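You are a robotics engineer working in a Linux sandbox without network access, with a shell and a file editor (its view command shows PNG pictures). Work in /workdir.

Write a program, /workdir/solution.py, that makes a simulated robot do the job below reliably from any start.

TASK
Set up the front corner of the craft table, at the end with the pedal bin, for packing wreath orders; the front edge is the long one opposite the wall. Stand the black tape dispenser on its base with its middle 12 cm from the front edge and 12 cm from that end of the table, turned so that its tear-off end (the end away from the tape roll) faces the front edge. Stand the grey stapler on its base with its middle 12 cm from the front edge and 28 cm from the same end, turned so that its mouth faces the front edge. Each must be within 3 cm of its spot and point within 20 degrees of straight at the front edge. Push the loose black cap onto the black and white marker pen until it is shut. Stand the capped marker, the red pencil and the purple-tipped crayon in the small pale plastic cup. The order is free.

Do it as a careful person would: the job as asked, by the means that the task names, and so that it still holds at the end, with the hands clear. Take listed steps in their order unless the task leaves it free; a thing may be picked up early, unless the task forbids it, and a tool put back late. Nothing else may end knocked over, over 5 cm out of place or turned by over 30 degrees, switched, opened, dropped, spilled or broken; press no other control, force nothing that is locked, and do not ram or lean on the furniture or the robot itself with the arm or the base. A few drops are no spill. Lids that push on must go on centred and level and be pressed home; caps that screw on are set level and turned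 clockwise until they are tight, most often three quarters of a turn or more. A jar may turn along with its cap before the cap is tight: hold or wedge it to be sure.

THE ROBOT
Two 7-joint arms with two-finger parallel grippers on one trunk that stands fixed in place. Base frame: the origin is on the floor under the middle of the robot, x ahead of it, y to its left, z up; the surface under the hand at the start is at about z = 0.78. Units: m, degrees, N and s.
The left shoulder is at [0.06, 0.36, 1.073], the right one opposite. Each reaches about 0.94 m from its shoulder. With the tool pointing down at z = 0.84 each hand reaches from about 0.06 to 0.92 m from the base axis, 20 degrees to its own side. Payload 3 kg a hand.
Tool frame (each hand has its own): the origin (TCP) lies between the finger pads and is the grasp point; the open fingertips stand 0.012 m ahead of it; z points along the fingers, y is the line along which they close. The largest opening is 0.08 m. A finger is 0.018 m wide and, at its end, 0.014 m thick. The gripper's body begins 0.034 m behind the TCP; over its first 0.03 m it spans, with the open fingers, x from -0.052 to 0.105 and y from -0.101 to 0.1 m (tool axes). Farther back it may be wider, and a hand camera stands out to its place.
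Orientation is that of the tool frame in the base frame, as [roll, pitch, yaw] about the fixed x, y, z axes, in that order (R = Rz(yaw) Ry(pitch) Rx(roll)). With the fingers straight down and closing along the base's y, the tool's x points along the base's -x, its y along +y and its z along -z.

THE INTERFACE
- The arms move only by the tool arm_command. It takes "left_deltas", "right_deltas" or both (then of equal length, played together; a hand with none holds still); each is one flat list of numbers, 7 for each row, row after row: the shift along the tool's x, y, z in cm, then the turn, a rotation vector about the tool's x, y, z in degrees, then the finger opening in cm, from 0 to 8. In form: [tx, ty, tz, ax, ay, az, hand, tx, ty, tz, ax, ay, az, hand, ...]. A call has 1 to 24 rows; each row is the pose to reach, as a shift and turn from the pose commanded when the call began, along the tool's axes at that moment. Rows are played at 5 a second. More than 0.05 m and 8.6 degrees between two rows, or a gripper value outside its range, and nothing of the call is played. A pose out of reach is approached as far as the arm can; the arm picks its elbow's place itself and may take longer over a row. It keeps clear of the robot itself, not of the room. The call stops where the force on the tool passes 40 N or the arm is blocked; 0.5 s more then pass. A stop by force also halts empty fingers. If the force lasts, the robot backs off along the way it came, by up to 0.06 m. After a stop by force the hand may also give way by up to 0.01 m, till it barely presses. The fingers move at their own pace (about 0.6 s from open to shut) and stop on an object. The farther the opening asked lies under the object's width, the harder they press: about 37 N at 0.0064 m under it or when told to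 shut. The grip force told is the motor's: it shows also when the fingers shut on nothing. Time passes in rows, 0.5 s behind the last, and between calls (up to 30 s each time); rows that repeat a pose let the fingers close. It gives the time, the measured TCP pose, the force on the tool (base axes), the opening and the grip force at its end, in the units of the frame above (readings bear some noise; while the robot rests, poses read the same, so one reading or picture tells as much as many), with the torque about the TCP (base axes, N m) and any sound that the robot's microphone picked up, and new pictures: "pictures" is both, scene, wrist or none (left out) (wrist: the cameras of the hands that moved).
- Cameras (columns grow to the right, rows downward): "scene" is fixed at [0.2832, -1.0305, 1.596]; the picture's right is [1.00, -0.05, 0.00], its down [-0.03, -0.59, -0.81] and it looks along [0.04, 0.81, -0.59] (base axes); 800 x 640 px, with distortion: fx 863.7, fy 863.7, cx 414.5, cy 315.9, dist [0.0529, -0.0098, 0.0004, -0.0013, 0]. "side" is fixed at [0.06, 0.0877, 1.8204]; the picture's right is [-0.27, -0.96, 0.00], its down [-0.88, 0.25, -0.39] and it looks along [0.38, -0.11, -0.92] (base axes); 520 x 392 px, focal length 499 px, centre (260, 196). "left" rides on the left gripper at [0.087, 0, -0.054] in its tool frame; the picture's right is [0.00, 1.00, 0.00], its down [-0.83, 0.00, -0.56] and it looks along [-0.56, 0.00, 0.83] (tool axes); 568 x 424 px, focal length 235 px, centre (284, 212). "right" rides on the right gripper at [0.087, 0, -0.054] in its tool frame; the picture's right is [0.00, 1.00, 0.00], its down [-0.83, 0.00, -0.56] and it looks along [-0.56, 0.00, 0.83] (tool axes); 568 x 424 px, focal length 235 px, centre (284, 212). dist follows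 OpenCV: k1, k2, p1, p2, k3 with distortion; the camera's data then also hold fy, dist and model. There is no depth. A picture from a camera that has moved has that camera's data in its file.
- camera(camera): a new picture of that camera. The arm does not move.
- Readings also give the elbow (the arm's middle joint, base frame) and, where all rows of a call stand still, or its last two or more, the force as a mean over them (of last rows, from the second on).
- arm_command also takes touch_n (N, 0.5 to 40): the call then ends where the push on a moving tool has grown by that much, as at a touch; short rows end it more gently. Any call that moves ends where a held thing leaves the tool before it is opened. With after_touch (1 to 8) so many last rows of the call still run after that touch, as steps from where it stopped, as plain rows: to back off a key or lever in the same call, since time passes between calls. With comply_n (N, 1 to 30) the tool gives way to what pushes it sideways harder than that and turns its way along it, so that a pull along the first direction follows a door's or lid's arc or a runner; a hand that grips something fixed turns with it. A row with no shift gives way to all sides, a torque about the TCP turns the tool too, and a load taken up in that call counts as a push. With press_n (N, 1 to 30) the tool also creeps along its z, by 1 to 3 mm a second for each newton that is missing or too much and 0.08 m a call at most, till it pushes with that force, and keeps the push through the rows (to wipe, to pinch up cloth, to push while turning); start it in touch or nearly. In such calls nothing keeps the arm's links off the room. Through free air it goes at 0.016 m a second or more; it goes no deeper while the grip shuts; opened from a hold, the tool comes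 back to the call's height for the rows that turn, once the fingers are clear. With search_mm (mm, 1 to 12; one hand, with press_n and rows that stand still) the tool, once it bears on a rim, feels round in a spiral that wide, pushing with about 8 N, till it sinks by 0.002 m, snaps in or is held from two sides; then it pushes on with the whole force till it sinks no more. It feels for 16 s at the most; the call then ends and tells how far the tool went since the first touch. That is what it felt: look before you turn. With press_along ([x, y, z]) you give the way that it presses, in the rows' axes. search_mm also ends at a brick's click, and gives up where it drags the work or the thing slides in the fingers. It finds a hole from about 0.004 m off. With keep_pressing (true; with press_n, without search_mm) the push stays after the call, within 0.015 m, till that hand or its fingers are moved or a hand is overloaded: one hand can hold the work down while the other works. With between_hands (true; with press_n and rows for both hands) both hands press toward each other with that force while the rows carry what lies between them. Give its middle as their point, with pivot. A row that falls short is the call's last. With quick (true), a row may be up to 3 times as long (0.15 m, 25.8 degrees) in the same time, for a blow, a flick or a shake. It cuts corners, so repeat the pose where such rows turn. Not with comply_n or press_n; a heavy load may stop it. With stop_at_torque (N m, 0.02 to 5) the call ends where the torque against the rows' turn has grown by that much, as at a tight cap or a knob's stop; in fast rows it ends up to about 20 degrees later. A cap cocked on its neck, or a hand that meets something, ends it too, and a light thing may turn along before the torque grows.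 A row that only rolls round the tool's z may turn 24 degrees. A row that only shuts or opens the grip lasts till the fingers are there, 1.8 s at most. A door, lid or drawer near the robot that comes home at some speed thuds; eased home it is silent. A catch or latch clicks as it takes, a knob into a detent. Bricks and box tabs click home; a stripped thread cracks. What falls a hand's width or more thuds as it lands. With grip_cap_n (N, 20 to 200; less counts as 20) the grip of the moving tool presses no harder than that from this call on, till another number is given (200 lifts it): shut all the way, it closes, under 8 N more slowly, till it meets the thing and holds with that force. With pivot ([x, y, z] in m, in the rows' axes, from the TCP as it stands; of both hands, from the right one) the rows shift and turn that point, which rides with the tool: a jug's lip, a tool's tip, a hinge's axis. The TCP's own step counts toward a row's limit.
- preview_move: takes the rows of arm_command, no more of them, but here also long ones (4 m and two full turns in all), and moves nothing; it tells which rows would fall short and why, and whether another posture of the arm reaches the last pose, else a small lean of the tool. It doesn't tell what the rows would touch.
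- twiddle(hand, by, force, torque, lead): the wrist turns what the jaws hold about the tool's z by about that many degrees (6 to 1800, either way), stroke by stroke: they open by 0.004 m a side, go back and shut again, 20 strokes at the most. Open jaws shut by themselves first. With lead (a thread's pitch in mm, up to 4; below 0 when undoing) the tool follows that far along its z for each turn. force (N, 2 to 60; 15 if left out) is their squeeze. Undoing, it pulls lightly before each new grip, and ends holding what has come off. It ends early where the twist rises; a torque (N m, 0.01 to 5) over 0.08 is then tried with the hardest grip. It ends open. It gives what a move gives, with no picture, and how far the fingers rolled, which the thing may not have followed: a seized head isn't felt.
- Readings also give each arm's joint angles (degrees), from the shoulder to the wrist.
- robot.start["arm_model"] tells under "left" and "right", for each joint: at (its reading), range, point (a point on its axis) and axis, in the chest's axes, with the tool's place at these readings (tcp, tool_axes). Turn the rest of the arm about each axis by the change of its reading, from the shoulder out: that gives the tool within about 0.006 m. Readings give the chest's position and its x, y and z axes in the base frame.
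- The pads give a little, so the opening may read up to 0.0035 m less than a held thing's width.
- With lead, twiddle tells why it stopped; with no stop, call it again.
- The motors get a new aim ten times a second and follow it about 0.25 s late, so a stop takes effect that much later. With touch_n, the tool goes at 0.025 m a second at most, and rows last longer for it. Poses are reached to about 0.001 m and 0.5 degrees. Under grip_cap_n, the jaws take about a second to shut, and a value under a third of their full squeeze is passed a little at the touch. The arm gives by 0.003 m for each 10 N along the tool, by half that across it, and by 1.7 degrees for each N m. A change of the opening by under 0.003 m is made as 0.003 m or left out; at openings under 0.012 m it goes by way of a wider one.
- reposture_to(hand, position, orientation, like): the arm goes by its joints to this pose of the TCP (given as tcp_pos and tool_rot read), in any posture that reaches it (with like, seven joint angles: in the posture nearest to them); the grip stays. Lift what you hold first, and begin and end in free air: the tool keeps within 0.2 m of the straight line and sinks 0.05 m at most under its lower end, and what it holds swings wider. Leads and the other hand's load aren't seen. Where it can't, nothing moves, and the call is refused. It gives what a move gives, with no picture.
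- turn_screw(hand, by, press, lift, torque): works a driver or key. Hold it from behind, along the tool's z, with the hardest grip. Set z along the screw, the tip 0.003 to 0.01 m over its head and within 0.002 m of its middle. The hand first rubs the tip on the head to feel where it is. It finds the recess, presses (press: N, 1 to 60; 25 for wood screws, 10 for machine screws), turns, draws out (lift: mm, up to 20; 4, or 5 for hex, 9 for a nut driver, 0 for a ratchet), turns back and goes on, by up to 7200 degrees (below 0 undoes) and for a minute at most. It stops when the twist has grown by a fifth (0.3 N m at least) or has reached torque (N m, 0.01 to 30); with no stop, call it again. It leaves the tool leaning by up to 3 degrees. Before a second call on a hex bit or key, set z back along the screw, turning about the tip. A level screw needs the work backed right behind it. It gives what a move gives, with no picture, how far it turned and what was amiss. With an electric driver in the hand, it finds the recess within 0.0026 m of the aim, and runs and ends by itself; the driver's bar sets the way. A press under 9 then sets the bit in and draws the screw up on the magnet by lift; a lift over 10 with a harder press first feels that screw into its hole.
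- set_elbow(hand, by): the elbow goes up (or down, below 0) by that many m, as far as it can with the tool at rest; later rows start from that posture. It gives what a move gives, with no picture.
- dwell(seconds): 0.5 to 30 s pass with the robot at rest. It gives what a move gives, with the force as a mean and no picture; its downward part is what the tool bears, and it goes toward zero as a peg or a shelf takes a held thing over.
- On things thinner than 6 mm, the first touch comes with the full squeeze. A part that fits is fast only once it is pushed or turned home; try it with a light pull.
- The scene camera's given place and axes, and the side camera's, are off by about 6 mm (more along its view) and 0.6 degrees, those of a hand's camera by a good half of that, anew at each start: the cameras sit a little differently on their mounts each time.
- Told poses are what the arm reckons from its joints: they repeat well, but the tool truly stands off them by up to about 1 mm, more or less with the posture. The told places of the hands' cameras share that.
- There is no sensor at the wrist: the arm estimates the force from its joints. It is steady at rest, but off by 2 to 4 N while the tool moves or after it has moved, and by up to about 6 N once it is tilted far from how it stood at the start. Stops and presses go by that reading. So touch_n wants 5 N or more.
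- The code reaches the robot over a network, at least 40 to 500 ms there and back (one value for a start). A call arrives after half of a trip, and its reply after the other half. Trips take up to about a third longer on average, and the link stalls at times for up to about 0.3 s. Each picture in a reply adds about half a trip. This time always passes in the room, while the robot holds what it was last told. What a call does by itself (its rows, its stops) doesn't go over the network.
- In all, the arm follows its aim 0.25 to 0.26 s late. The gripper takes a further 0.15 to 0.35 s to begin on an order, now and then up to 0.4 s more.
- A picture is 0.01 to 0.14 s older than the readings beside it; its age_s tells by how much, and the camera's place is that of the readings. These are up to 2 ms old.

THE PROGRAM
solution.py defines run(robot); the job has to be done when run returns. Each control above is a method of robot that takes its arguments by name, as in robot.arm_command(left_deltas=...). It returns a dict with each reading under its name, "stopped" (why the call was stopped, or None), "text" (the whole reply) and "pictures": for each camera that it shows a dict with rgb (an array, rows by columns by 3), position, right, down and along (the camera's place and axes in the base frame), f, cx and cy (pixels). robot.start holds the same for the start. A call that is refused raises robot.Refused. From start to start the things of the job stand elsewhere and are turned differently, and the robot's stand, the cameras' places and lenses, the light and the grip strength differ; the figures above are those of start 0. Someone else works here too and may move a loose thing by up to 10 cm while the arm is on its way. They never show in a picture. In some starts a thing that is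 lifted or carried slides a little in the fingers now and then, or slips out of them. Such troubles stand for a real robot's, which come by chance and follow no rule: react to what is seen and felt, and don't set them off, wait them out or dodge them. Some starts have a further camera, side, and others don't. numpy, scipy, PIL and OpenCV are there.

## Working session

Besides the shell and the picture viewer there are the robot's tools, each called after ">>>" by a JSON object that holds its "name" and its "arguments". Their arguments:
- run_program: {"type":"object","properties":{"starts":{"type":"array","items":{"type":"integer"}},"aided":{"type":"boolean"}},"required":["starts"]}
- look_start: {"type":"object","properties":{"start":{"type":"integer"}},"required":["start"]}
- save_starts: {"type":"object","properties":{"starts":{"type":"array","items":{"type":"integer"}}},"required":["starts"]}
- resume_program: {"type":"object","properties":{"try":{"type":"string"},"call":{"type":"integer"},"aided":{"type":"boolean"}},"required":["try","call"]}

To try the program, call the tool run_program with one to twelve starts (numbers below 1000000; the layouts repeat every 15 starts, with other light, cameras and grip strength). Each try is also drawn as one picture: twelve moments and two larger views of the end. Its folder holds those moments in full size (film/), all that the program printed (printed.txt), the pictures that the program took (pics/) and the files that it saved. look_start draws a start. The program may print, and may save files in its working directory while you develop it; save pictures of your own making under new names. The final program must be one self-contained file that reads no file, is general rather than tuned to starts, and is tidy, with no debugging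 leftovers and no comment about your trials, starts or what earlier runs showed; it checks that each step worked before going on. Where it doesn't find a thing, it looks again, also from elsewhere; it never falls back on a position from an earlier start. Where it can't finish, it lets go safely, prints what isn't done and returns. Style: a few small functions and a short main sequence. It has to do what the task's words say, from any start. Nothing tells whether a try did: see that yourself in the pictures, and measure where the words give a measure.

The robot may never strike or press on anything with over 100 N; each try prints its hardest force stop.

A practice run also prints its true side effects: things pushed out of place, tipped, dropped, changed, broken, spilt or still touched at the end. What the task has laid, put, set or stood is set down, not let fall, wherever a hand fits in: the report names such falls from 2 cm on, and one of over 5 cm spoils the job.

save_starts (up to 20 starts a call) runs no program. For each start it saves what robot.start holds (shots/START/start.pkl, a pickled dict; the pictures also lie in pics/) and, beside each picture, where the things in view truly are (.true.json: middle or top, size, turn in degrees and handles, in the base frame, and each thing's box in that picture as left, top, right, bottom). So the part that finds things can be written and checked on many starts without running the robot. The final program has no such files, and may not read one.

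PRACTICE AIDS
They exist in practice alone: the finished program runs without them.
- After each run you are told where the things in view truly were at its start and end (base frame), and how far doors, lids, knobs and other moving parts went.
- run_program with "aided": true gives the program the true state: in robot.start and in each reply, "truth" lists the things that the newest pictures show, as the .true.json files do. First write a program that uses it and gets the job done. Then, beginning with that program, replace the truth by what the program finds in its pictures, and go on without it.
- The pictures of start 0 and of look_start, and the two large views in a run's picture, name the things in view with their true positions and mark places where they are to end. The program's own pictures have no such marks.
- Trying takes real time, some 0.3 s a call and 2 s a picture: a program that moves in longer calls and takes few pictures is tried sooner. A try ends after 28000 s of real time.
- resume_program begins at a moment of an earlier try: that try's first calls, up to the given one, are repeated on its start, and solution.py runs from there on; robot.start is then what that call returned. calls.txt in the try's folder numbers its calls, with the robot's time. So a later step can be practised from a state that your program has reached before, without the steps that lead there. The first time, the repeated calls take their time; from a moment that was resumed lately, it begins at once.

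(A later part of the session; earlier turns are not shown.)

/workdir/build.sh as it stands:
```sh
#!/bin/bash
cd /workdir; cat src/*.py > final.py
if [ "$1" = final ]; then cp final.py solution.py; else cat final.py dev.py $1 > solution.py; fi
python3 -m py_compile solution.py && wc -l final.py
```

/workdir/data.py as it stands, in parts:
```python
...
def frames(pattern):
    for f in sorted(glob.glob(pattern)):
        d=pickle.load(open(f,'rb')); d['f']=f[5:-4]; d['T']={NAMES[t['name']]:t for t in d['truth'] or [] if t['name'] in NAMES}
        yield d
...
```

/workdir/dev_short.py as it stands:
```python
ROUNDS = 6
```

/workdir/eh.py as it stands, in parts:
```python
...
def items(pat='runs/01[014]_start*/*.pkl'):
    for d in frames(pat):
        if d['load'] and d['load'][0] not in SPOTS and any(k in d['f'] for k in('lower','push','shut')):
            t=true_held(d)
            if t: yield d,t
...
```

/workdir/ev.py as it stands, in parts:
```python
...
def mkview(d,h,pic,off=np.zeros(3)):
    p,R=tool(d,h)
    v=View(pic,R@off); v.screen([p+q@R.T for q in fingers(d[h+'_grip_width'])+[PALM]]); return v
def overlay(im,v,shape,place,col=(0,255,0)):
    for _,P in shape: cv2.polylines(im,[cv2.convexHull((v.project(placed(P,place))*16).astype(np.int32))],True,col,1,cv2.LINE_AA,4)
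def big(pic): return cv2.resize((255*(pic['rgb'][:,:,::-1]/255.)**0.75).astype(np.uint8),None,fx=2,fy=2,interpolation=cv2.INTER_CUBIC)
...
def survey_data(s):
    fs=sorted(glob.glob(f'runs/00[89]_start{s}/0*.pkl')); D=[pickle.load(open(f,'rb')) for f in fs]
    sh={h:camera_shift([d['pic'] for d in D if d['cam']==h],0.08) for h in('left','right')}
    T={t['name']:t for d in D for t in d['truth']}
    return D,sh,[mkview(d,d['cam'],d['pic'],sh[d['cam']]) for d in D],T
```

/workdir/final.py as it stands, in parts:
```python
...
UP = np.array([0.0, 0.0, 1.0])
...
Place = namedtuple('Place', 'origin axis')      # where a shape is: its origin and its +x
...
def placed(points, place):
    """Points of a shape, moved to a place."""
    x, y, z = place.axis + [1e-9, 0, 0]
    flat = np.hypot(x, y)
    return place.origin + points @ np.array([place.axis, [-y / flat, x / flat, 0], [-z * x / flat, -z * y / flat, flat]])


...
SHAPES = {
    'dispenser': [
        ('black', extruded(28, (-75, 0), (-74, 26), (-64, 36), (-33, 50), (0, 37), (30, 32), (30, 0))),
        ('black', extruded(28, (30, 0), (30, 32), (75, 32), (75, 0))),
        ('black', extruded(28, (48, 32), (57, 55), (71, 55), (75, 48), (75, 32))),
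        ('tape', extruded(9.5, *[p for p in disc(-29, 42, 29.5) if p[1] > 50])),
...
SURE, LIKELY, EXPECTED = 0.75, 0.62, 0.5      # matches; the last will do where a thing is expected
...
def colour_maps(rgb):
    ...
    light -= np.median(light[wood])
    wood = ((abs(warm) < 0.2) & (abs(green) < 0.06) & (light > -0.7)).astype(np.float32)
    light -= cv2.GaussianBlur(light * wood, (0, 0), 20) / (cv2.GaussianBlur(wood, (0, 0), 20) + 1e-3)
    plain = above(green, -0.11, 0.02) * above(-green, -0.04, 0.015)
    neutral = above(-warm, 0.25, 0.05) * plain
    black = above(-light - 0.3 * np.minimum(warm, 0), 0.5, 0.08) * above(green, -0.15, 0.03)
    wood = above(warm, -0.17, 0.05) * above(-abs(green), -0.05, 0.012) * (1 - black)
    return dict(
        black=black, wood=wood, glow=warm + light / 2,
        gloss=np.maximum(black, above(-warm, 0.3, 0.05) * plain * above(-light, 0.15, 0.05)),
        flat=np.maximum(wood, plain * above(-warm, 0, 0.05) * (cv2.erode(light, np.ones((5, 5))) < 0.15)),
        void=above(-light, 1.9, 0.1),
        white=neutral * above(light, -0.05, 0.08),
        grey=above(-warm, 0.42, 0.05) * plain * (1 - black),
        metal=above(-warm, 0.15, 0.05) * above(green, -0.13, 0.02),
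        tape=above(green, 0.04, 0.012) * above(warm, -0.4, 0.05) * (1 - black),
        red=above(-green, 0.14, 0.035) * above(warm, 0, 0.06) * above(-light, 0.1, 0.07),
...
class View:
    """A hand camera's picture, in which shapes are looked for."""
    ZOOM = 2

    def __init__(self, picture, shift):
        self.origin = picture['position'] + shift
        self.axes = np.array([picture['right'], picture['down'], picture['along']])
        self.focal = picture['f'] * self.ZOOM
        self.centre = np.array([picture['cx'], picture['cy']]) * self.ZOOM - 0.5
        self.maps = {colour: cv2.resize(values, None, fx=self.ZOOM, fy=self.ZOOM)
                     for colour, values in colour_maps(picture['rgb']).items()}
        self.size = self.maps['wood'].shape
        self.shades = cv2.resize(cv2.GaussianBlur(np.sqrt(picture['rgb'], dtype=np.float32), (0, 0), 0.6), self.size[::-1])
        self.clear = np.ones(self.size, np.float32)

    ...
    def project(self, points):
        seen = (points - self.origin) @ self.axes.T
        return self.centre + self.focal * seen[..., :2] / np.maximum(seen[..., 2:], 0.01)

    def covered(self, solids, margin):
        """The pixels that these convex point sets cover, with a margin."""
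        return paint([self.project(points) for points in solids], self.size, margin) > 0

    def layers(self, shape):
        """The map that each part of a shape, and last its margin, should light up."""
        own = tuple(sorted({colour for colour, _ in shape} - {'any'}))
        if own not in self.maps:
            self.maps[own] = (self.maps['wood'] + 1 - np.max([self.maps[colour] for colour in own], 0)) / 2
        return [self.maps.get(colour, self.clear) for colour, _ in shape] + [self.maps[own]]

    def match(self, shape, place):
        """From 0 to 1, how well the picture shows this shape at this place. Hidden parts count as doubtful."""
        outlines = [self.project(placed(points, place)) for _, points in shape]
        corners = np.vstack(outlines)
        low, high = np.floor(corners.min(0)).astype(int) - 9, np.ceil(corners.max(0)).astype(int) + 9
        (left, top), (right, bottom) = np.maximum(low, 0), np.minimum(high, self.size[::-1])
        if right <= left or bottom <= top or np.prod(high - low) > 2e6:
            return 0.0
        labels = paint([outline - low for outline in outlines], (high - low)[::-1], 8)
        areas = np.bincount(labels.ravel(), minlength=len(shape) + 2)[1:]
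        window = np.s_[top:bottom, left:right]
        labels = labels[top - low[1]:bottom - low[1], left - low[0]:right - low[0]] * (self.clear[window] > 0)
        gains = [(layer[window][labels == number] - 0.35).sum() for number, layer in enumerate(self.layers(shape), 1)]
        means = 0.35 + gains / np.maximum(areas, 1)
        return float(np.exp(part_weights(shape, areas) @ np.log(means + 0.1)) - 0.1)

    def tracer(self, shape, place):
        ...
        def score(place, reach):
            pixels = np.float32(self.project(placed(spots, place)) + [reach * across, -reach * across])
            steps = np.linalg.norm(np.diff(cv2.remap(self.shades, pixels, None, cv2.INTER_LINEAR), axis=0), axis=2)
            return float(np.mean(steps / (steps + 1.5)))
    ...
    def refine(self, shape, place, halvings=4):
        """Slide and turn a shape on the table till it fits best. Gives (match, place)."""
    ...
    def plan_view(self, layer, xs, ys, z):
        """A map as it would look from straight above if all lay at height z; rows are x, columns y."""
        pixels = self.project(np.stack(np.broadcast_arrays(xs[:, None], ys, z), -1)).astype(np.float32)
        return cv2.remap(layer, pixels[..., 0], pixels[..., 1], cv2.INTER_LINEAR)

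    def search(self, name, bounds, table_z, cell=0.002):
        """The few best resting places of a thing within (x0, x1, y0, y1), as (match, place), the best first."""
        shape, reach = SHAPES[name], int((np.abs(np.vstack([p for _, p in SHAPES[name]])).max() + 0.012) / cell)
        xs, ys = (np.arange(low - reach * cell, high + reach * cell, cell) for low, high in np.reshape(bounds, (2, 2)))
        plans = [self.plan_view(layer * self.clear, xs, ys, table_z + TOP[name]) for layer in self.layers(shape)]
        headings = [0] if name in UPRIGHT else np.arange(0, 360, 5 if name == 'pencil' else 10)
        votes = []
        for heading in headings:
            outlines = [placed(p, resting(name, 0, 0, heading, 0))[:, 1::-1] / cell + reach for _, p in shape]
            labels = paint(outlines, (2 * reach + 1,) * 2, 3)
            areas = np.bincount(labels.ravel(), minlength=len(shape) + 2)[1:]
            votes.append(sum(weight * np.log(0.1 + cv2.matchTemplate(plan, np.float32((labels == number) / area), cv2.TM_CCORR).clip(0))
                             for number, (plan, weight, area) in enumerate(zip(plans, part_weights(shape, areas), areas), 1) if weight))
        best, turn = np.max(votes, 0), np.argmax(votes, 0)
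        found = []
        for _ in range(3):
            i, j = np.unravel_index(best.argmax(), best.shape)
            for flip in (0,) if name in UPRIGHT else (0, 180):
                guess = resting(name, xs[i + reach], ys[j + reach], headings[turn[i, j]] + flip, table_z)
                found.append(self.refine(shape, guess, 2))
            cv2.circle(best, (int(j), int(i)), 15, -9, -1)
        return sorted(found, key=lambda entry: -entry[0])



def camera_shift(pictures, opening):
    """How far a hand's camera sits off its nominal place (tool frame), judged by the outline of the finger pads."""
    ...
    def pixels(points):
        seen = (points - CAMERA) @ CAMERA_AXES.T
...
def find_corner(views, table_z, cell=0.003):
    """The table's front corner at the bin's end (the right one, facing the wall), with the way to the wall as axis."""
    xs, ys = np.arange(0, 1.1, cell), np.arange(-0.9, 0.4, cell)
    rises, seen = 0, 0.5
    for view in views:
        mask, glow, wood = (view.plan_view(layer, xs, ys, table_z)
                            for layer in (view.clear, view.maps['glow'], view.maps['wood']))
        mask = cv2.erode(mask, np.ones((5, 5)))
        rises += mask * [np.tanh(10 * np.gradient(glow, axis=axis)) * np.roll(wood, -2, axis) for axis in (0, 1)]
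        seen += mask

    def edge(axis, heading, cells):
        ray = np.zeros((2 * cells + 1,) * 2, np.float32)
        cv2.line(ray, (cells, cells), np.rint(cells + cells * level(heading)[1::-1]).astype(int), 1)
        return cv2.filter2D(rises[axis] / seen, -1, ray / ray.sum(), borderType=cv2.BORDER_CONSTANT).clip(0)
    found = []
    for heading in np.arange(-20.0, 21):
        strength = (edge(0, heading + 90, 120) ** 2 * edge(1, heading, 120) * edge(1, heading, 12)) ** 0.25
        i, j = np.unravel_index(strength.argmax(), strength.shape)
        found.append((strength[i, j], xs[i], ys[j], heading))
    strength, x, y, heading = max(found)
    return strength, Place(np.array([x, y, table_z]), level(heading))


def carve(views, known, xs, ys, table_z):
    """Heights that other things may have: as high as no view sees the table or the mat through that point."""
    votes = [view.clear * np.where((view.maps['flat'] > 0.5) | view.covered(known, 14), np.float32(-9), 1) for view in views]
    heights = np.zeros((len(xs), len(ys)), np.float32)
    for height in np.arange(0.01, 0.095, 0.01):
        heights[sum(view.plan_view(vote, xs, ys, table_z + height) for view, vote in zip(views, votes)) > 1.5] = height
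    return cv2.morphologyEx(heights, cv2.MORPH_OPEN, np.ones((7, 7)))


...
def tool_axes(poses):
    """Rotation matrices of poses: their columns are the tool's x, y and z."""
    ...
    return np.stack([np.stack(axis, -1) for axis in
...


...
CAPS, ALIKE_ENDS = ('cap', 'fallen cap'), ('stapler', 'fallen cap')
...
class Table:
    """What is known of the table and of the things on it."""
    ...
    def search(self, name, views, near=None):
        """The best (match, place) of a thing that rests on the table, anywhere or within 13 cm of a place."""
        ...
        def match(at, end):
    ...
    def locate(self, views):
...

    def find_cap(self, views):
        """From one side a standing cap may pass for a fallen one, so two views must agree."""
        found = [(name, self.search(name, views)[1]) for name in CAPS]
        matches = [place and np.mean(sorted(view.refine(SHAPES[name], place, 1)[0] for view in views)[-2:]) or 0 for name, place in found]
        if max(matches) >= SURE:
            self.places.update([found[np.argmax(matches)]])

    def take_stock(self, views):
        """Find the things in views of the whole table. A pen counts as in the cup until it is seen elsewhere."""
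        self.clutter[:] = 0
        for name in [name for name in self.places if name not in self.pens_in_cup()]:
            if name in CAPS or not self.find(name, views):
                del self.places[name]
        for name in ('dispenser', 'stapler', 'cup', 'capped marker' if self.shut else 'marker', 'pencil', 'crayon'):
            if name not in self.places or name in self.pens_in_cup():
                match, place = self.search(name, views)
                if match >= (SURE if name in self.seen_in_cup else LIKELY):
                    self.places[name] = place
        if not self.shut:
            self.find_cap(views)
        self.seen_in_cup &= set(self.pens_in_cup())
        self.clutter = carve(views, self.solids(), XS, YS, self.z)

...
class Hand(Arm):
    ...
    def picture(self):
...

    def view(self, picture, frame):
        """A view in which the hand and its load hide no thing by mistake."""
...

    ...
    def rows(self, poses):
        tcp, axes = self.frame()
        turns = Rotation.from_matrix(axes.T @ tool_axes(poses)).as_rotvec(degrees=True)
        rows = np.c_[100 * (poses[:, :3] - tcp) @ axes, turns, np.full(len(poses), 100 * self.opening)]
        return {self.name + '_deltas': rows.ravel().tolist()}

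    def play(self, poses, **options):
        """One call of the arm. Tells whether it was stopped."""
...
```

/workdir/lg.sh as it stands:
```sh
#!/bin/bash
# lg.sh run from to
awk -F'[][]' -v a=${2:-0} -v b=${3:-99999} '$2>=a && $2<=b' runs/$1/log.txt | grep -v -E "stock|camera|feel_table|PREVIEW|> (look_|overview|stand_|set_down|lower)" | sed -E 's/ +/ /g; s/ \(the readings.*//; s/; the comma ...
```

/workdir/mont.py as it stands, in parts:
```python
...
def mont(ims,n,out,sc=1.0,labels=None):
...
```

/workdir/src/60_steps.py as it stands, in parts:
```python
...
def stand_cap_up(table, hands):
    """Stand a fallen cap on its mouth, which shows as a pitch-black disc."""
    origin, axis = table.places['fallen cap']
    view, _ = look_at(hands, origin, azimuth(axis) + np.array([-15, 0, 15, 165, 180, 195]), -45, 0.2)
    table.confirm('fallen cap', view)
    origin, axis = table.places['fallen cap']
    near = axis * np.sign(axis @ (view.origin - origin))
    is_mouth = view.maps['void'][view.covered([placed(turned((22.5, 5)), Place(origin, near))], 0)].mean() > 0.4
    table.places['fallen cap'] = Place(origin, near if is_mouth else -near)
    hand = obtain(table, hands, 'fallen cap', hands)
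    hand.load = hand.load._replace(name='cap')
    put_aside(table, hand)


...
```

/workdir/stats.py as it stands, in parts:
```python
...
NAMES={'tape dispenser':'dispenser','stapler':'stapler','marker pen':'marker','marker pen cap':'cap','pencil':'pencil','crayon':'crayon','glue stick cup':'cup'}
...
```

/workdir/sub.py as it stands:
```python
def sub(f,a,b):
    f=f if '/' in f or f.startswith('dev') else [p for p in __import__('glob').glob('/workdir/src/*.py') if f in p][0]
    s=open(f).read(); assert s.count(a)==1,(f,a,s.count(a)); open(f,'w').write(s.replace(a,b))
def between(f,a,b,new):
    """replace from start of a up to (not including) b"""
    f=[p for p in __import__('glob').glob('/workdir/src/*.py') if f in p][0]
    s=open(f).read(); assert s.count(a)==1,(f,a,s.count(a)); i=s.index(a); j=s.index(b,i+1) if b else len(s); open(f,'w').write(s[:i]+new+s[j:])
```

```bash
cd /workdir && cp -r src src_ctx4 && cat > /tmp/ed.py <<'EOF'
import sys; sys.path.insert(0,'/workdir')
from sub import *
sub('20_', "black=black, wood=wood, glow=warm + light / 2,", "black=black, wood=wood, glow=np.clip(0.7 + warm / 2 + light / 4, 0, 1),")
sub('20_', '''    """A hand camera's picture, in which shapes are looked for."""''', '''    """A hand camera's picture, in which shapes are looked for. Its maps run from 0 to 255."""''')
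sub('20_', "self.maps = {colour: cv2.resize(values, None, fx=self.ZOOM, fy=self.ZOOM)", "self.maps = {colour: cv2.resize(np.uint8(255 * values), None, fx=self.ZOOM, fy=self.ZOOM)")
sub('20_', "self.shades = cv2.resize(cv2.GaussianBlur(np.sqrt(picture['rgb'], dtype=np.float32), (0, 0), 0.6), self.size[::-1])", "self.shades = cv2.GaussianBlur(np.sqrt(picture['rgb'], dtype=np.float32), (0, 0), 0.6)")
sub('20_', "self.clear = np.ones(self.size, np.float32)", "self.clear = np.full(self.size, 255, np.uint8)")
sub('20_', "self.maps[own] = (self.maps['wood'] + 1 - np.max([self.maps[colour] for colour in own], 0)) / 2", "self.maps[own] = self.maps['wood'] // 2 + ~np.max([self.maps[colour] for colour in own], 0) // 2")
sub('20_', "gains = [(layer[window][labels == number] - 0.35).sum() for", "gains = [(layer[window][labels == number] / 255 - 0.35).sum() for")
sub('20_', """            pixels = np.float32(self.project(placed(spots, place)) + [reach * across, -reach * across])
""", """            pixels = np.float32((self.project(placed(spots, place)) + [reach * across, -reach * across] + 0.5) / self.ZOOM - 0.5)
""")
sub('20_', '''        """A map as it would look from straight above if all lay at height z; rows are x, columns y."""''', '''        """A map, from 0 to 1, as it would look from straight above if all lay at height z; rows are x, columns y."""''')
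sub('20_', "return cv2.remap(layer, pixels[..., 0], pixels[..., 1], cv2.INTER_LINEAR)", "return cv2.remap(layer, pixels[..., 0], pixels[..., 1], cv2.INTER_LINEAR) / np.float32(255)")
sub('20_', "self.plan_view(layer * self.clear, xs", "self.plan_view(layer & self.clear, xs")
sub('20_', "np.tanh(10 * np.gradient(glow, axis=axis))", "np.tanh(20 * np.gradient(glow, axis=axis))")
sub('20_', "np.where((view.maps['flat'] > 0.5) | view.covered(known, 14), np.float32(-9), 1) for view in views]", "np.where((view.maps['flat'] > 127) | view.covered(known, 14), *np.float32([-9, 1])) for view in views]")
sub('20_', "        return sorted(found, key=lambda entry: -entry[0])\n\n\n\n", "        return sorted(found, key=lambda entry: -entry[0])\n\n\n")
sub('60_', "Place(origin, near))], 0)].mean() > 0.4", "Place(origin, near))], 0)].mean() > 100")
EOF
python3 /tmp/ed.py && ./build.sh dev_short.py && cat ev.py st.py plan.py
```

```text
1244 final.py
import numpy as np, cv2, pickle, json, glob, sys, time, collections
from scipy.spatial.transform import Rotation
for f in sorted(glob.glob('src/[0-8]*.py')): exec(open(f).read())
from stats import NAMES, tplace
def tool(d,h): return np.array(d[h+'_tcp_pos']), Rotation.from_euler('xyz',d[h+'_tool_rot'],degrees=True).as_matrix()
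def mkview(d,h,pic,off=np.zeros(3)):
    p,R=tool(d,h)
    v=View(pic,R@off); v.screen([p+q@R.T for q in fingers(d[h+'_grip_width'])+[PALM]]); return v
def overlay(im,v,shape,place,col=(0,255,0)):
    for _,P in shape: cv2.polylines(im,[cv2.convexHull((v.project(placed(P,place))*16).astype(np.int32))],True,col,1,cv2.LINE_AA,4)
def big(pic): return cv2.resize((255*(pic['rgb'][:,:,::-1]/255.)**0.75).astype(np.uint8),None,fx=2,fy=2,interpolation=cv2.INTER_CUBIC)
np.set_printoptions(precision=3,suppress=True,linewidth=200)

def survey_data(s):
    fs=sorted(glob.glob(f'runs/00[89]_start{s}/0*.pkl')); D=[pickle.load(open(f,'rb')) for f in fs]
    sh={h:camera_shift([d['pic'] for d in D if d['cam']==h],0.08) for h in('left','right')}
    T={t['name']:t for d in D for t in d['truth']}
    return D,sh,[mkview(d,d['cam'],d['pic'],sh[d['cam']]) for d in D],T
# python3 st.py run first : rebuild table from six overview pkls and draw clutter
from data import *
import types
def rebuild(run,first):
    D=list(frames(f'runs/{run}/*_overview.pkl')); D=[d for d in D if first<=int(d['f'].split('/')[1][:3])<first+6]
    sh={h:camera_shift([d['pic'] for d in D if d['cam']==h],0.08) for h in('left','right')}
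    V=[mkview(d,d['cam'],d['pic'],sh[d['cam']]) for d in D]
    t=Table(); t.locate(V); t.take_stock(V); return t,V,D
def plan_pic(t):
    h=t.clutter; im=cv2.applyColorMap((h/0.09*255).clip(0,255).astype(np.uint8),cv2.COLORMAP_INFERNO)
    for n,p in t.places.items(): im[cells(placed(CLOUDS[n],p))]=(0,255,0)
    return im[50:400,200:750][::-1,::-1]
if __name__=='__main__':
    t,V,D=rebuild(sys.argv[1],int(sys.argv[2])); print(t.places)
    cv2.imwrite('v/a.png',np.vstack([cv2.resize(plan_pic(t),(1136,723),interpolation=0),np.hstack([D[3]['pic']['rgb'],D[4]['pic']['rgb']])[:,:,::-1]]))
from ev import *
import types,copy
TB=pickle.load(open('tables.pkl','rb'))
def setup(s):
    st=pickle.load(open(f'shots/{s}/start.pkl','rb'))
    t=Table(); t.corner=Place(*TB[s]['corner']); t.places={n:Place(*p) for n,p in TB[s]['places'].items()}; t.clutter=TB[s]['clutter']
    rb=types.SimpleNamespace(start=st); rd=dict(st)
    hs=[Hand(rb,n,rd,t) for n in('left','right')]; hs[0].other,hs[1].other=hs[1],hs[0]
    return t,hs
def best(t,hs,n,**w):
    r=ranked(grasp_options(t,hs,n,**w),GRIPS[n].opening,[n])
    return ' '.join(h.name[0]+(':%.1f'%max(sc for sc,o in r if o.hand is h) if any(o.hand is h for _,o in r) else ':---') for h in hs)
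if __name__=='__main__':
  for s in range(15):
    t,hs=setup(s)
    print(s,' | '.join(f"{n[:4]} "+best(t,hs,n,**(dict(goal=t.goal(n)) if n in SPOTS else {})) for n in('dispenser','stapler','marker','cap','crayon','pencil')))
    for n in SPOTS: t.places[n]=t.goal(n)
    print('     after:',' | '.join(f"{n[:4]} "+best(t,hs,n) for n in('marker','cap','crayon','pencil')))
```

```bash
cd /workdir && cat data.py && cat > /tmp/mem.py <<'EOF'
import sys; sys.path.insert(0,'/workdir')
from ev import *
import resource
for s in map(int,sys.argv[1:]):
    t0=time.time()
    D,sh,V,T=survey_data(s)
    t=Table(); st,c=find_corner(V,0.78); t.locate(V); t.take_stock(V)
    out=[]
    for n,p in t.places.items():
        tr=[v for k,v in T.items() if NAMES.get(k)==n]
        m=max(v.match(SHAPES[n],p) for v in V)
        out.append(f"{n[:4]} {m:.2f} "+(f"{np.linalg.norm((p.origin-tr[0]['centre'])[:2])*1000:.1f}" if tr else '-'))
    print(s,round(st,2),c.origin,' | '.join(out),resource.getrusage(0).ru_maxrss//1024,'MB',round(time.time()-t0),flush=True)
    del V,D
EOF
export OMP_NUM_THREADS=1; (python3 /tmp/mem.py 0 1 2 3 4 5 6 7 > /tmp/a.txt 2>&1 &  python3 /tmp/mem.py 8 9 10 11 12 13 14 > /tmp/b.txt 2>&1; wait); cat /tmp/a.txt /tmp/b.txt
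```

```text
from ev import *
def frames(pattern):
    for f in sorted(glob.glob(pattern)):
        d=pickle.load(open(f,'rb')); d['f']=f[5:-4]; d['T']={NAMES[t['name']]:t for t in d['truth'] or [] if t['name'] in NAMES}
        yield d
def bare(d):
    p,R=tool(d,d['cam']); v=View(d['pic'],R@d['shift']); v.screen([p+PALM@R.T]); return v
def true_held(d):
    """true origin and angle of the held thing in the tool frame"""
    n=d['load'][0]; t=d['T'].get(n.split()[-1]); p,R=tool(d,d['cam'])
    if not t: return None
    o=(np.array(t['centre'])-p)@R; a0=d['load'][1][1]; best=None
    for ang in np.radians(np.arange(0,360,.25)):
        a=np.array([np.cos(ang),0,np.sin(ang)]); w=R@a
        if n in('cap','marker','capped marker'): e=abs(np.degrees(np.arccos((-1 if n=='cap' else 1)*w[2]))-t['tilt'])
        else: e=abs(abs(w[2])*t['size'][0]+np.sqrt(1-w[2]**2)*.004-(t['foot_top_z'][1]-t['foot_top_z'][0]))*1e3
        e+=.02*np.degrees(np.arccos(np.clip(a@a0,-1,1)))
        if best is None or e<best[0]: best=e,a
    return Place(o,best[1])
def crop(d,shape,place,w=150,z=2.0):
    v=bare(d); im=big(d['pic']); o=im.copy(); overlay(o,v,shape,place); c=np.vstack([v.project(placed(P,place)) for _,P in shape])
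    x=int(np.clip(c[:,0].mean(),w//2,1136-w//2)); return im[:,x-w//2:x+w//2],o[:,x-w//2:x+w//2]
0 0.53 [ 0.249 -0.378  0.78 ] disp 0.86 1.9 | stap 0.79 3.7 | cup 0.86 2.2 | mark 0.83 3.0 | penc 0.80 4.1 | cray 0.81 2.2 | cap 0.87 0.0 413 MB 23
1 0.54 [ 0.252 -0.276  0.78 ] disp 0.85 1.1 | stap 0.79 0.8 | cup 0.82 4.2 | mark 0.82 2.4 | penc 0.72 2.6 | cray 0.78 0.3 | cap 0.88 0.5 413 MB 18
2 0.53 [ 0.303 -0.378  0.78 ] disp 0.83 2.4 | stap 0.77 1.1 | cup 0.85 3.2 | mark 0.83 3.8 | penc 0.79 5.4 | cray 0.78 1.5 | cap 0.85 1.7 413 MB 19
3 0.5 [ 0.3   -0.327  0.78 ] disp 0.83 2.5 | stap 0.82 5.5 | cup 0.82 2.7 | mark 0.82 2.8 | penc 0.74 3.4 | cray 0.76 2.5 | cap 0.86 2.7 413 MB 20
4 0.53 [ 0.201 -0.282  0.78 ] disp 0.83 1.4 | stap 0.77 1.0 | cup 0.85 1.0 | mark 0.83 1.0 | penc 0.73 2.0 | cray 0.79 2.6 | cap 0.84 2.7 455 MB 20
5 0.56 [ 0.198 -0.279  0.78 ] disp 0.84 2.9 | stap 0.75 3.3 | cup 0.85 5.8 | mark 0.83 4.6 | penc 0.72 3.4 | cray 0.77 2.3 | cap 0.85 1.1 466 MB 20
6 0.48 [ 0.249 -0.426  0.78 ] disp 0.87 5.5 | stap 0.69 1.3 | cup 0.82 2.5 | mark 0.80 3.5 | penc 0.78 1.7 | cray 0.74 0.1 | cap 0.88 3.5 466 MB 22
7 0.52 [ 0.3   -0.333  0.78 ] disp 0.84 2.6 | stap 0.83 1.5 | cup 0.84 4.1 | mark 0.83 5.7 | penc 0.76 4.4 | cray 0.73 2.2 | cap 0.88 3.2 466 MB 17
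8 0.53 [ 0.249 -0.279  0.78 ] disp 0.85 2.1 | stap 0.83 1.6 | cup 0.84 2.9 | mark 0.84 4.8 | penc 0.77 2.7 | cray 0.79 1.7 | cap 0.85 2.8 413 MB 21
9 0.57 [ 0.3   -0.477  0.78 ] disp 0.86 0.1 | stap 0.68 0.8 | cup 0.83 3.0 | mark 0.79 1.0 | penc 0.79 1.0 | cray 0.80 1.7 | cap 0.86 2.7 413 MB 18
10 0.57 [ 0.3   -0.477  0.78 ] disp 0.86 0.4 | stap 0.68 1.5 | cup 0.82 1.6 | mark 0.76 2.1 | penc 0.80 1.3 | cray 0.79 2.4 | cap 0.87 2.5 413 MB 19
11 0.55 [ 0.297 -0.48   0.78 ] disp 0.86 1.9 | stap 0.71 0.8 | cup 0.79 2.1 | mark 0.80 3.4 | penc 0.79 4.3 | cray 0.77 2.1 | cap 0.88 3.1 413 MB 20
12 0.54 [ 0.45  -0.429  0.78 ] disp 0.83 1.5 | stap 0.80 3.5 | cup 0.82 4.0 | mark 0.81 7.3 | penc 0.79 3.4 | cray 0.75 2.5 | cap 0.86 1.0 413 MB 18
13 0.56 [ 0.3   -0.279  0.78 ] disp 0.83 0.6 | stap 0.75 1.5 | cup 0.83 0.7 | mark 0.84 0.9 | penc 0.76 1.0 | cray 0.78 0.5 | fall 0.89 - 413 MB 19
14 0.49 [ 0.249 -0.279  0.78 ] disp 0.82 1.8 | stap 0.69 1.3 | cup 0.86 2.0 | mark 0.83 3.0 | penc 0.71 3.1 | cray 0.81 2.0 | cap 0.86 2.1 413 MB 19
```

```bash
cd /workdir && cat > /tmp/c13.py <<'EOF'
import sys; sys.path.insert(0,'/workdir')
from ev import *
from mont import mont
D,sh,V,T=survey_data(13)
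print({k:(v['centre'],v['tilt'],v['yaw']) for k,v in T.items() if k in NAMES})
t=Table(); t.locate(V); t.take_stock(V)
print(t.places.get('fallen cap')); t.places.pop('fallen cap'); t.clutter[:]=0
ims=[]
for name in CAPS:
    m,p=t.search(name,V); print(name,m,p,[round(v.refine(SHAPES[name],p,1)[0],2) for v in V])
    for d,v in zip(D,V):
        c=v.project(p.origin)
        if 60<c[0]<1076 and 60<c[1]<788:
            im=big(d['pic']); overlay(im,v,SHAPES[name],p); x,y=c.astype(int); ims.append(cv2.resize(im[y-60:y+60,x-60:x+60],None,fx=2,fy=2))
mont(ims,5,'v/a.png',1,['']*len(ims))
EOF
OMP_NUM_THREADS=1 python3 /tmp/c13.py
```

```text
{'marker pen': ([0.541, 0.04, 0.789], 90, 0.0), 'glue stick cup': ([0.598, 0.121, 0.81], 0, -67.0), 'pencil': ([0.352, 0.206, 0.784], 0, -106.0), 'crayon': ([0.547, 0.307, 0.784], 1, 13.0), 'tape dispenser': ([0.48, 0.15, 0.816], 0, -120.0), 'stapler': ([0.562, 0.5, 0.796], 0, -90.0), 'marker pen cap': ([0.54, -0.16, 0.802], 0, -90.0)}
Place(origin=array([ 0.542, -0.176,  0.789]), axis=array([-0.149,  0.989,  0.   ]))
cap 0.8682174086331614 Place(origin=array([ 0.539, -0.159,  0.802]), axis=array([ 0.,  0., -1.])) [0.77, 0.79, 0.81, 0.86, 0.87, 0.84]
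fallen cap 0.8902741272120148 Place(origin=array([ 0.542, -0.176,  0.789]), axis=array([-0.149,  0.989,  0.   ])) [0.48, 0.57, 0.59, 0.87, 0.89, 0.85]
```

View /workdir/v/a.png

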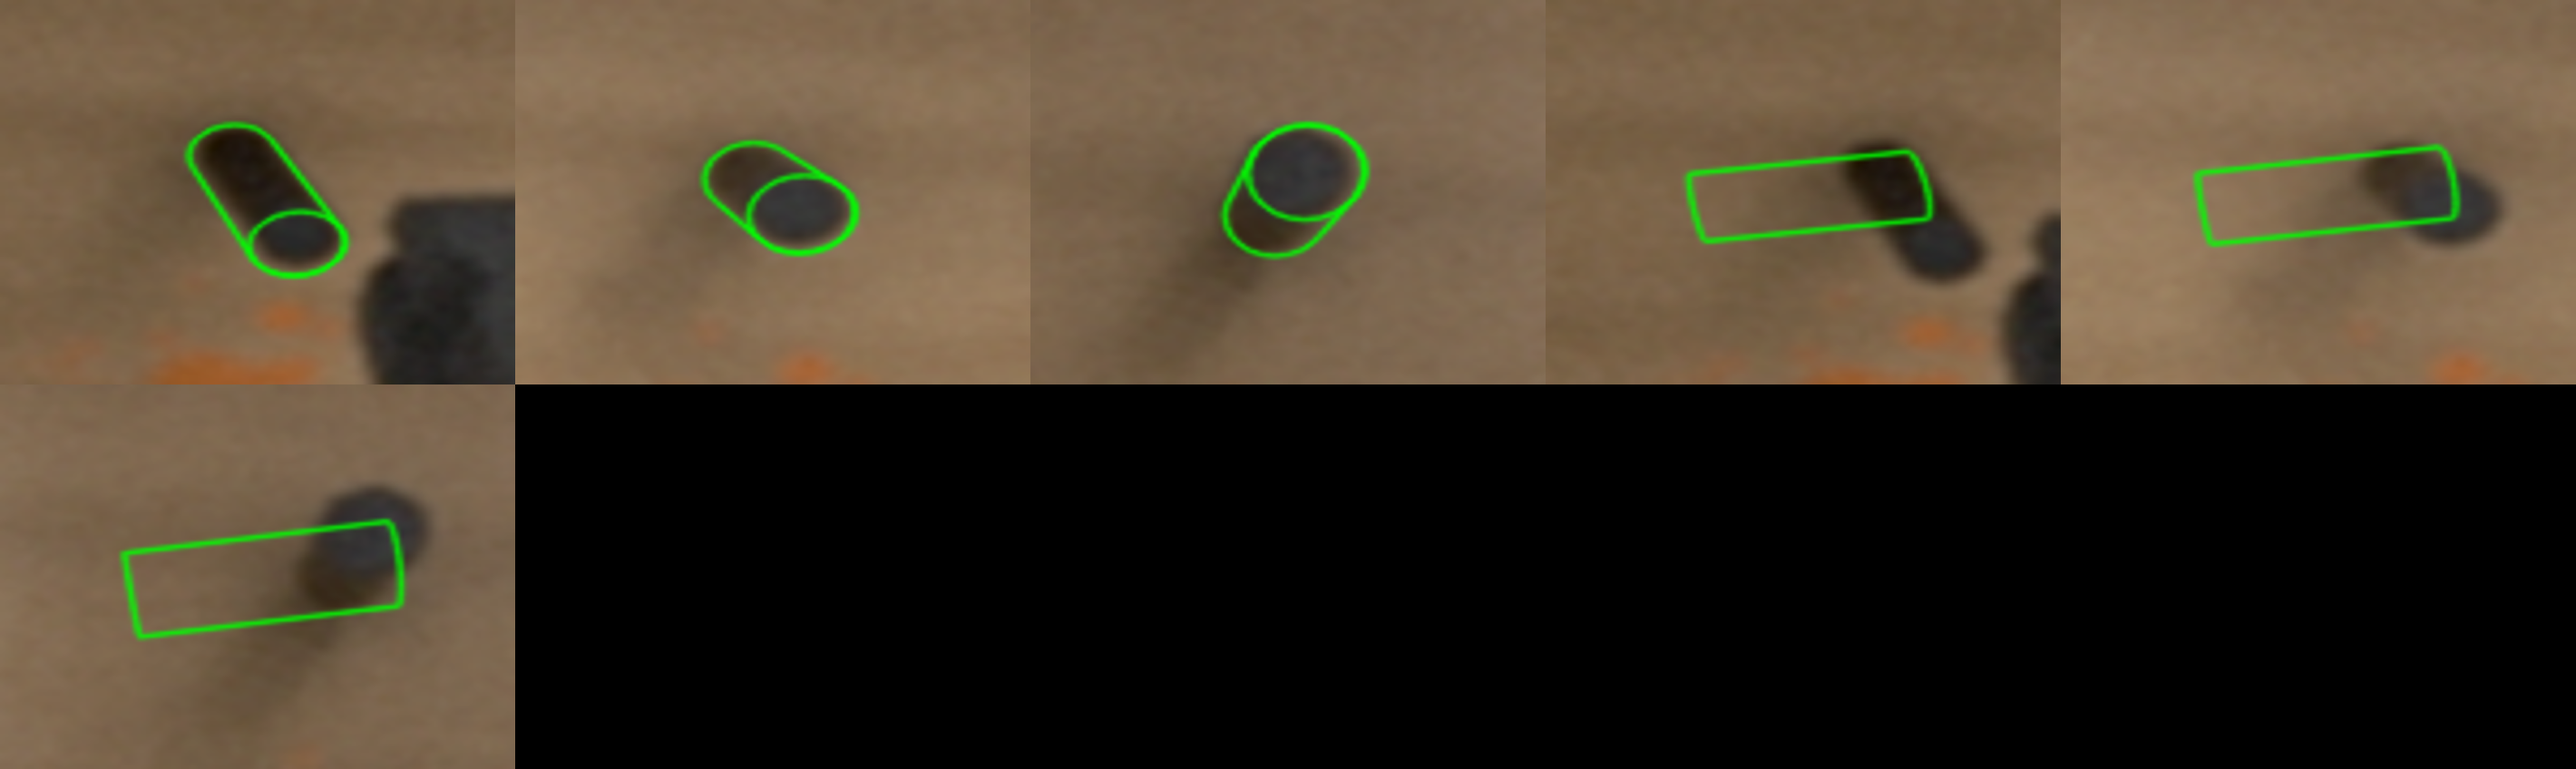

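```bash
cd /workdir && cat > /tmp/ed.py <<'EOF'
import sys; sys.path.insert(0,'/workdir')
from sub import *
between('40_', "    def find_cap(self, views):", "    def take_stock(self", '''    def find_cap(self, views):
        """From one side a standing cap may pass for a fallen one, so all views have a say."""
        found = []
        for name in CAPS:
            place = self.search(name, views)[1]
            matches = sorted(view.refine(SHAPES[name], place, 1)[0] for view in views) if place else [0]
            if np.mean(matches[-2:]) >= SURE:
                found.append((np.mean(matches), name, place))
        if found:
            _, name, self.places[name] = max(found)

''')
sub('50_', """        turns = Rotation.from_matrix(axes.T @ tool_axes(poses)).as_rotvec(degrees=True)
""", """        turns = Rotation.from_matrix(axes.T @ tool_axes(poses)).as_rotvec(degrees=True)
        for before, turn in zip(turns, turns[1:]):
            if np.linalg.norm(turn - before) > 180:         # go on past a half turn
                turn *= 1 - 360 / np.linalg.norm(turn)
""")
EOF
python3 /tmp/ed.py; W=170 ./lg.sh 016_start3 440 560
```

```text
[477] STOP stopped in row 5 (left hand): the held thing left the tool
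[478] grip left 0.0314 0.031
[478] SETBACK the pencil slipped out of the fingers
[478] > let_go
[480] > survey
[483] truth pencil [0.347, 0.131, 0.784] -108.0 72 pic 65
[503] find cup True 0.71 err mm [-1.4, 0.1, -0.3] az 0 tilt 0 true -138.0 0
[508] find cup True 0.58 err mm [-2.1, 0.8, -0.3] az 0 tilt 0 true -138.0 0
[508] in cup capped marker True [0.63, 0.57] err mm [-2.8, 1.2, -3.3] az -89 tilt 26 true -171.0 29
[508] in cup crayon False False err mm [-1.8, -7.6, 4.7] az 121 tilt 8 true 117.0 114
[515] find cup True 0.77 err mm [-0.6, 1.4, -0.3] az 0 tilt 0 true -138.0 0
[515] in cup crayon False False err mm [-0.3, -7.0, 4.7] az 121 tilt 8 true 117.0 114
[520] find cup True 0.68 err mm [0.1, 0.8, -0.3] az 0 tilt 0 true -138.0 0
[520] in cup crayon False False err mm [0.4, -7.6, 4.7] az 121 tilt 8 true 117.0 114
[520] > fetch pencil
[524] approach left [ 0.361 0.181 0.874 71.432 -10. ] j [ 33 -9 -3 165 24 24 -100]
[525] find pencil True 0.8 err mm [-0.7, -4.0, -0.6] az -108 tilt 90 true -108.0 72
[528] feel left left mm 0.5 F [-1.3 0.9 -1. ]
[529] grip left 0 0.0053
```

```bash
cd /workdir && cat ec.py; ls runs/016_start3/*cup*.pkl runs/016_start9/*into_cup*.pkl runs/016_start12/*into_cup*.pkl | tr '\n' ' '; grep -h "in cup crayon" runs/016_start*/log.txt | cut -c1-120 | awk '{print $5}' | sort | uniq -c
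```

```text
# pens in cup: scores for present and absent pens
from data import *
from itertools import groupby
def groups():
    for r in sorted(glob.glob('runs/0[1-9]*_start*')):
        D=list(frames(r+'/*_look_into_cup.pkl')); G=[]
        for d in D:
            k=int(d['f'].split('/')[1][:3])
            if G and k==G[-1][-1][0]+1: G[-1].append((k,d))
            else: G.append([(k,d)])
        for g in G: 
            if g[0][1]['T']: yield [d for _,d in g]
if __name__=='__main__':
  for i,D in enumerate(groups()):
    if i%2!=int(sys.argv[1]): continue
    V=[mkview(d,d['cam'],d['pic'],d['shift']) for d in D]; T={n:t for d in D for n,t in d['T'].items()}
    if 'cup' not in T: continue
    cup=Place(np.array([*T['cup']['centre'][:2],.78]),UP); out=[]
    for name in PENS:
        t=T.get(name.split()[-1]); inside=bool(t) and np.linalg.norm(np.array(t['centre'][:2])-cup.origin[:2])<.045 and t['centre'][2]>.81
        def ms(at,end):
            place=in_cup(name,cup,at[:2],at[2:],end); return [v.match(over_rim(name,cup,place),place) for v in V]
        match=lambda at,end: np.mean(sorted(ms(at,end))[-2:])
        guesses=[(np.r_[level(rim+turn)[:2],level(rim)[:2]],end) for rim,turn,end in product(range(0,360,20),range(0,360,60),(0,1))]
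        guess,end=max(guesses,key=lambda e:match(*e)); best,by=climb(lambda by:match(guess+by,end),[.3,.3,.15,.15],2)
        p=in_cup(name,cup,*np.split(guess+by,2),end)
        out.append(f"{name[:4]} {'IN ' if inside else 'out'} {best:.2f} "+','.join(f'{m*100:.0f}' for m in ms(guess+by,end))+(f" e{np.linalg.norm(p.origin-t['centre'])*1e3:.0f}" if inside else ''))
    print(D[0]['f'][:14],' | '.join(out),flush=True)
runs/016_start12/013_lower_into_cup.pkl runs/016_start12/014_lower_into_cup.pkl runs/016_start12/015_lower_into_cup.pkl runs/016_start12/016_lower_into_cup.pkl runs/016_start12/017_look_into_cup.pkl runs/016_start12/018_look_into_cup.pkl runs/016_start12/028_lower_into_cup.pkl runs/016_start12/029_lower_into_cup.pkl runs/016_start12/030_look_into_cup.pkl runs/016_start12/031_look_into_cup.pkl runs/016_start12/039_look_into_cup.pkl runs/016_start12/040_look_into_cup.pkl runs/016_start12/042_lower_into_cup.pkl runs/016_start12/043_lower_into_cup.pkl runs/016_start12/044_look_into_cup.pkl runs/016_start12/045_look_into_cup.pkl runs/016_start12/046_look_into_cup.pkl runs/016_start12/053_look_into_cup.pkl runs/016_start12/054_look_into_cup.pkl runs/016_start12/055_look_into_cup.pkl runs/016_start12/062_look_into_cup.pkl runs/016_start12/063_look_into_cup.pkl runs/016_start12/064_look_into_cup.pkl runs/016_start12/071_look_into_cup.pkl runs/016_start12/072_look_into_cup.pkl runs/016_start12/073_look_into_cup.pkl runs/016_start12/080_look_into_cup.pkl runs/016_start12/081_look_into_cup.pkl runs/016_start12/082_look_into_cup.pkl runs/016_start3/011_lower_into_cup.pkl runs/016_start3/012_lower_into_cup.pkl runs/016_start3/013_lower_into_cup.pkl runs/016_start3/014_lower_into_cup.pkl runs/016_start3/015_look_into_cup.pkl runs/016_start3/016_look_into_cup.pkl runs/016_start3/025_look_into_cup.pkl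 runs/016_start3/026_look_into_cup.pkl runs/016_start3/036_lower_into_cup.pkl runs/016_start3/037_lower_into_cup.pkl runs/016_start3/045_look_into_cup.pkl runs/016_start3/046_look_into_cup.pkl runs/016_start3/048_lower_into_cup.pkl runs/016_start3/049_lower_into_cup.pkl runs/016_start3/050_look_into_cup.pkl runs/016_start3/051_look_into_cup.pkl runs/016_start3/052_look_into_cup.pkl runs/016_start3/053_look_into_cup.pkl runs/016_start3/060_look_into_cup.pkl runs/016_start3/061_look_into_cup.pkl runs/016_start3/062_look_into_cup.pkl runs/016_start3/063_look_into_cup.pkl runs/016_start3/071_look_into_cup.pkl runs/016_start3/072_look_into_cup.pkl runs/016_start3/073_look_into_cup.pkl runs/016_start3/074_look_into_cup.pkl runs/016_start3/076_lower_into_cup.pkl runs/016_start3/077_lower_into_cup.pkl runs/016_start3/078_look_into_cup.pkl runs/016_start3/079_look_into_cup.pkl runs/016_start3/080_look_into_cup.pkl runs/016_start3/081_look_into_cup.pkl runs/016_start3/088_look_into_cup.pkl runs/016_start3/089_look_into_cup.pkl runs/016_start3/090_look_into_cup.pkl runs/016_start3/091_look_into_cup.pkl runs/016_start9/011_lower_into_cup.pkl runs/016_start9/012_lower_into_cup.pkl runs/016_start9/013_lower_into_cup.pkl runs/016_start9/014_lower_into_cup.pkl runs/016_start9/015_look_into_cup.pkl runs/016_start9/016_look_into_cup.pkl runs/016_start9/027_lower_into_cup.pkl runs/016_start9/028_lower_into_cup.pkl runs/016_start9/029_look_into_cup.pkl runs/016_start9/030_look_into_cup.pkl runs/016_start9/031_look_into_cup.pkl runs/016_start9/038_look_into_cup.pkl runs/016_start9/039_look_into_cup.pkl runs/016_start9/040_look_into_cup.pkl runs/016_start9/047_look_into_cup.pkl runs/016_start9/048_look_into_cup.pkl runs/016_start9/049_look_into_cup.pkl runs/016_start9/056_look_into_cup.pkl runs/016_start9/057_look_into_cup.pkl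 runs/016_start9/058_look_into_cup.pkl runs/016_start9/065_look_into_cup.pkl runs/016_start9/066_look_into_cup.pkl runs/016_start9/067_look_into_cup.pkl runs/016_start9/074_look_into_cup.pkl runs/016_start9/075_look_into_cup.pkl runs/016_start9/076_look_into_cup.pkl      34 False
     11 True
```

```bash
cd /workdir && cat > /tmp/cc.py <<'EOF'
import sys; sys.path.insert(0,'/workdir')
from data import *
from mont import mont
ims=[];names=[]
for f in sys.argv[1:]:
    d=next(frames(f'runs/{f}_look_into_cup.pkl')); v=mkview(d,d['cam'],d['pic'],d['shift'])
    c=v.project(Place(*d['places']['cup']).origin+0.07*UP); im=big(d['pic']); x,y=c.astype(int)
    ims.append(cv2.resize(im[y-110:y+110,x-100:x+100],None,fx=2,fy=2,interpolation=cv2.INTER_CUBIC)); names.append(f)
mont(ims,4,'v/a.png',1,names)
EOF
OMP_NUM_THREADS=1 python3 /tmp/cc.py 016_start3/05{0,1,2,3} 016_start9/0{29,30,31} 016_start12/0{30,44,45,46} 016_start3/078; cat mont.py
```

```text
import sys,pickle,cv2,numpy as np,os
def load(f):
    if f.endswith('.pkl'): return pickle.load(open(f,'rb'))['pic']['rgb'][:,:,::-1].copy()
    return cv2.imread(f)
def mont(ims,n,out,sc=1.0,labels=None):
    o=[]
    for i,im in enumerate(ims):
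        im=cv2.resize(im,(int(568*sc),int(424*sc)),interpolation=cv2.INTER_AREA if sc<1 else cv2.INTER_CUBIC)
        if labels: cv2.putText(im,labels[i],(4,14),0,0.45,(0,255,255),1)
        o.append(im)
    while len(o)%n: o.append(o[0]*0)
    cv2.imwrite(out,np.vstack([np.hstack(o[i:i+n]) for i in range(0,len(o),n)]))
if __name__=='__main__':
    fs=sys.argv[3:]
    mont([(255*(load(f)/255.)**0.8).astype(np.uint8) for f in fs],int(sys.argv[1]),'v/a.png',float(sys.argv[2]),[os.path.basename(f) for f in fs])
```

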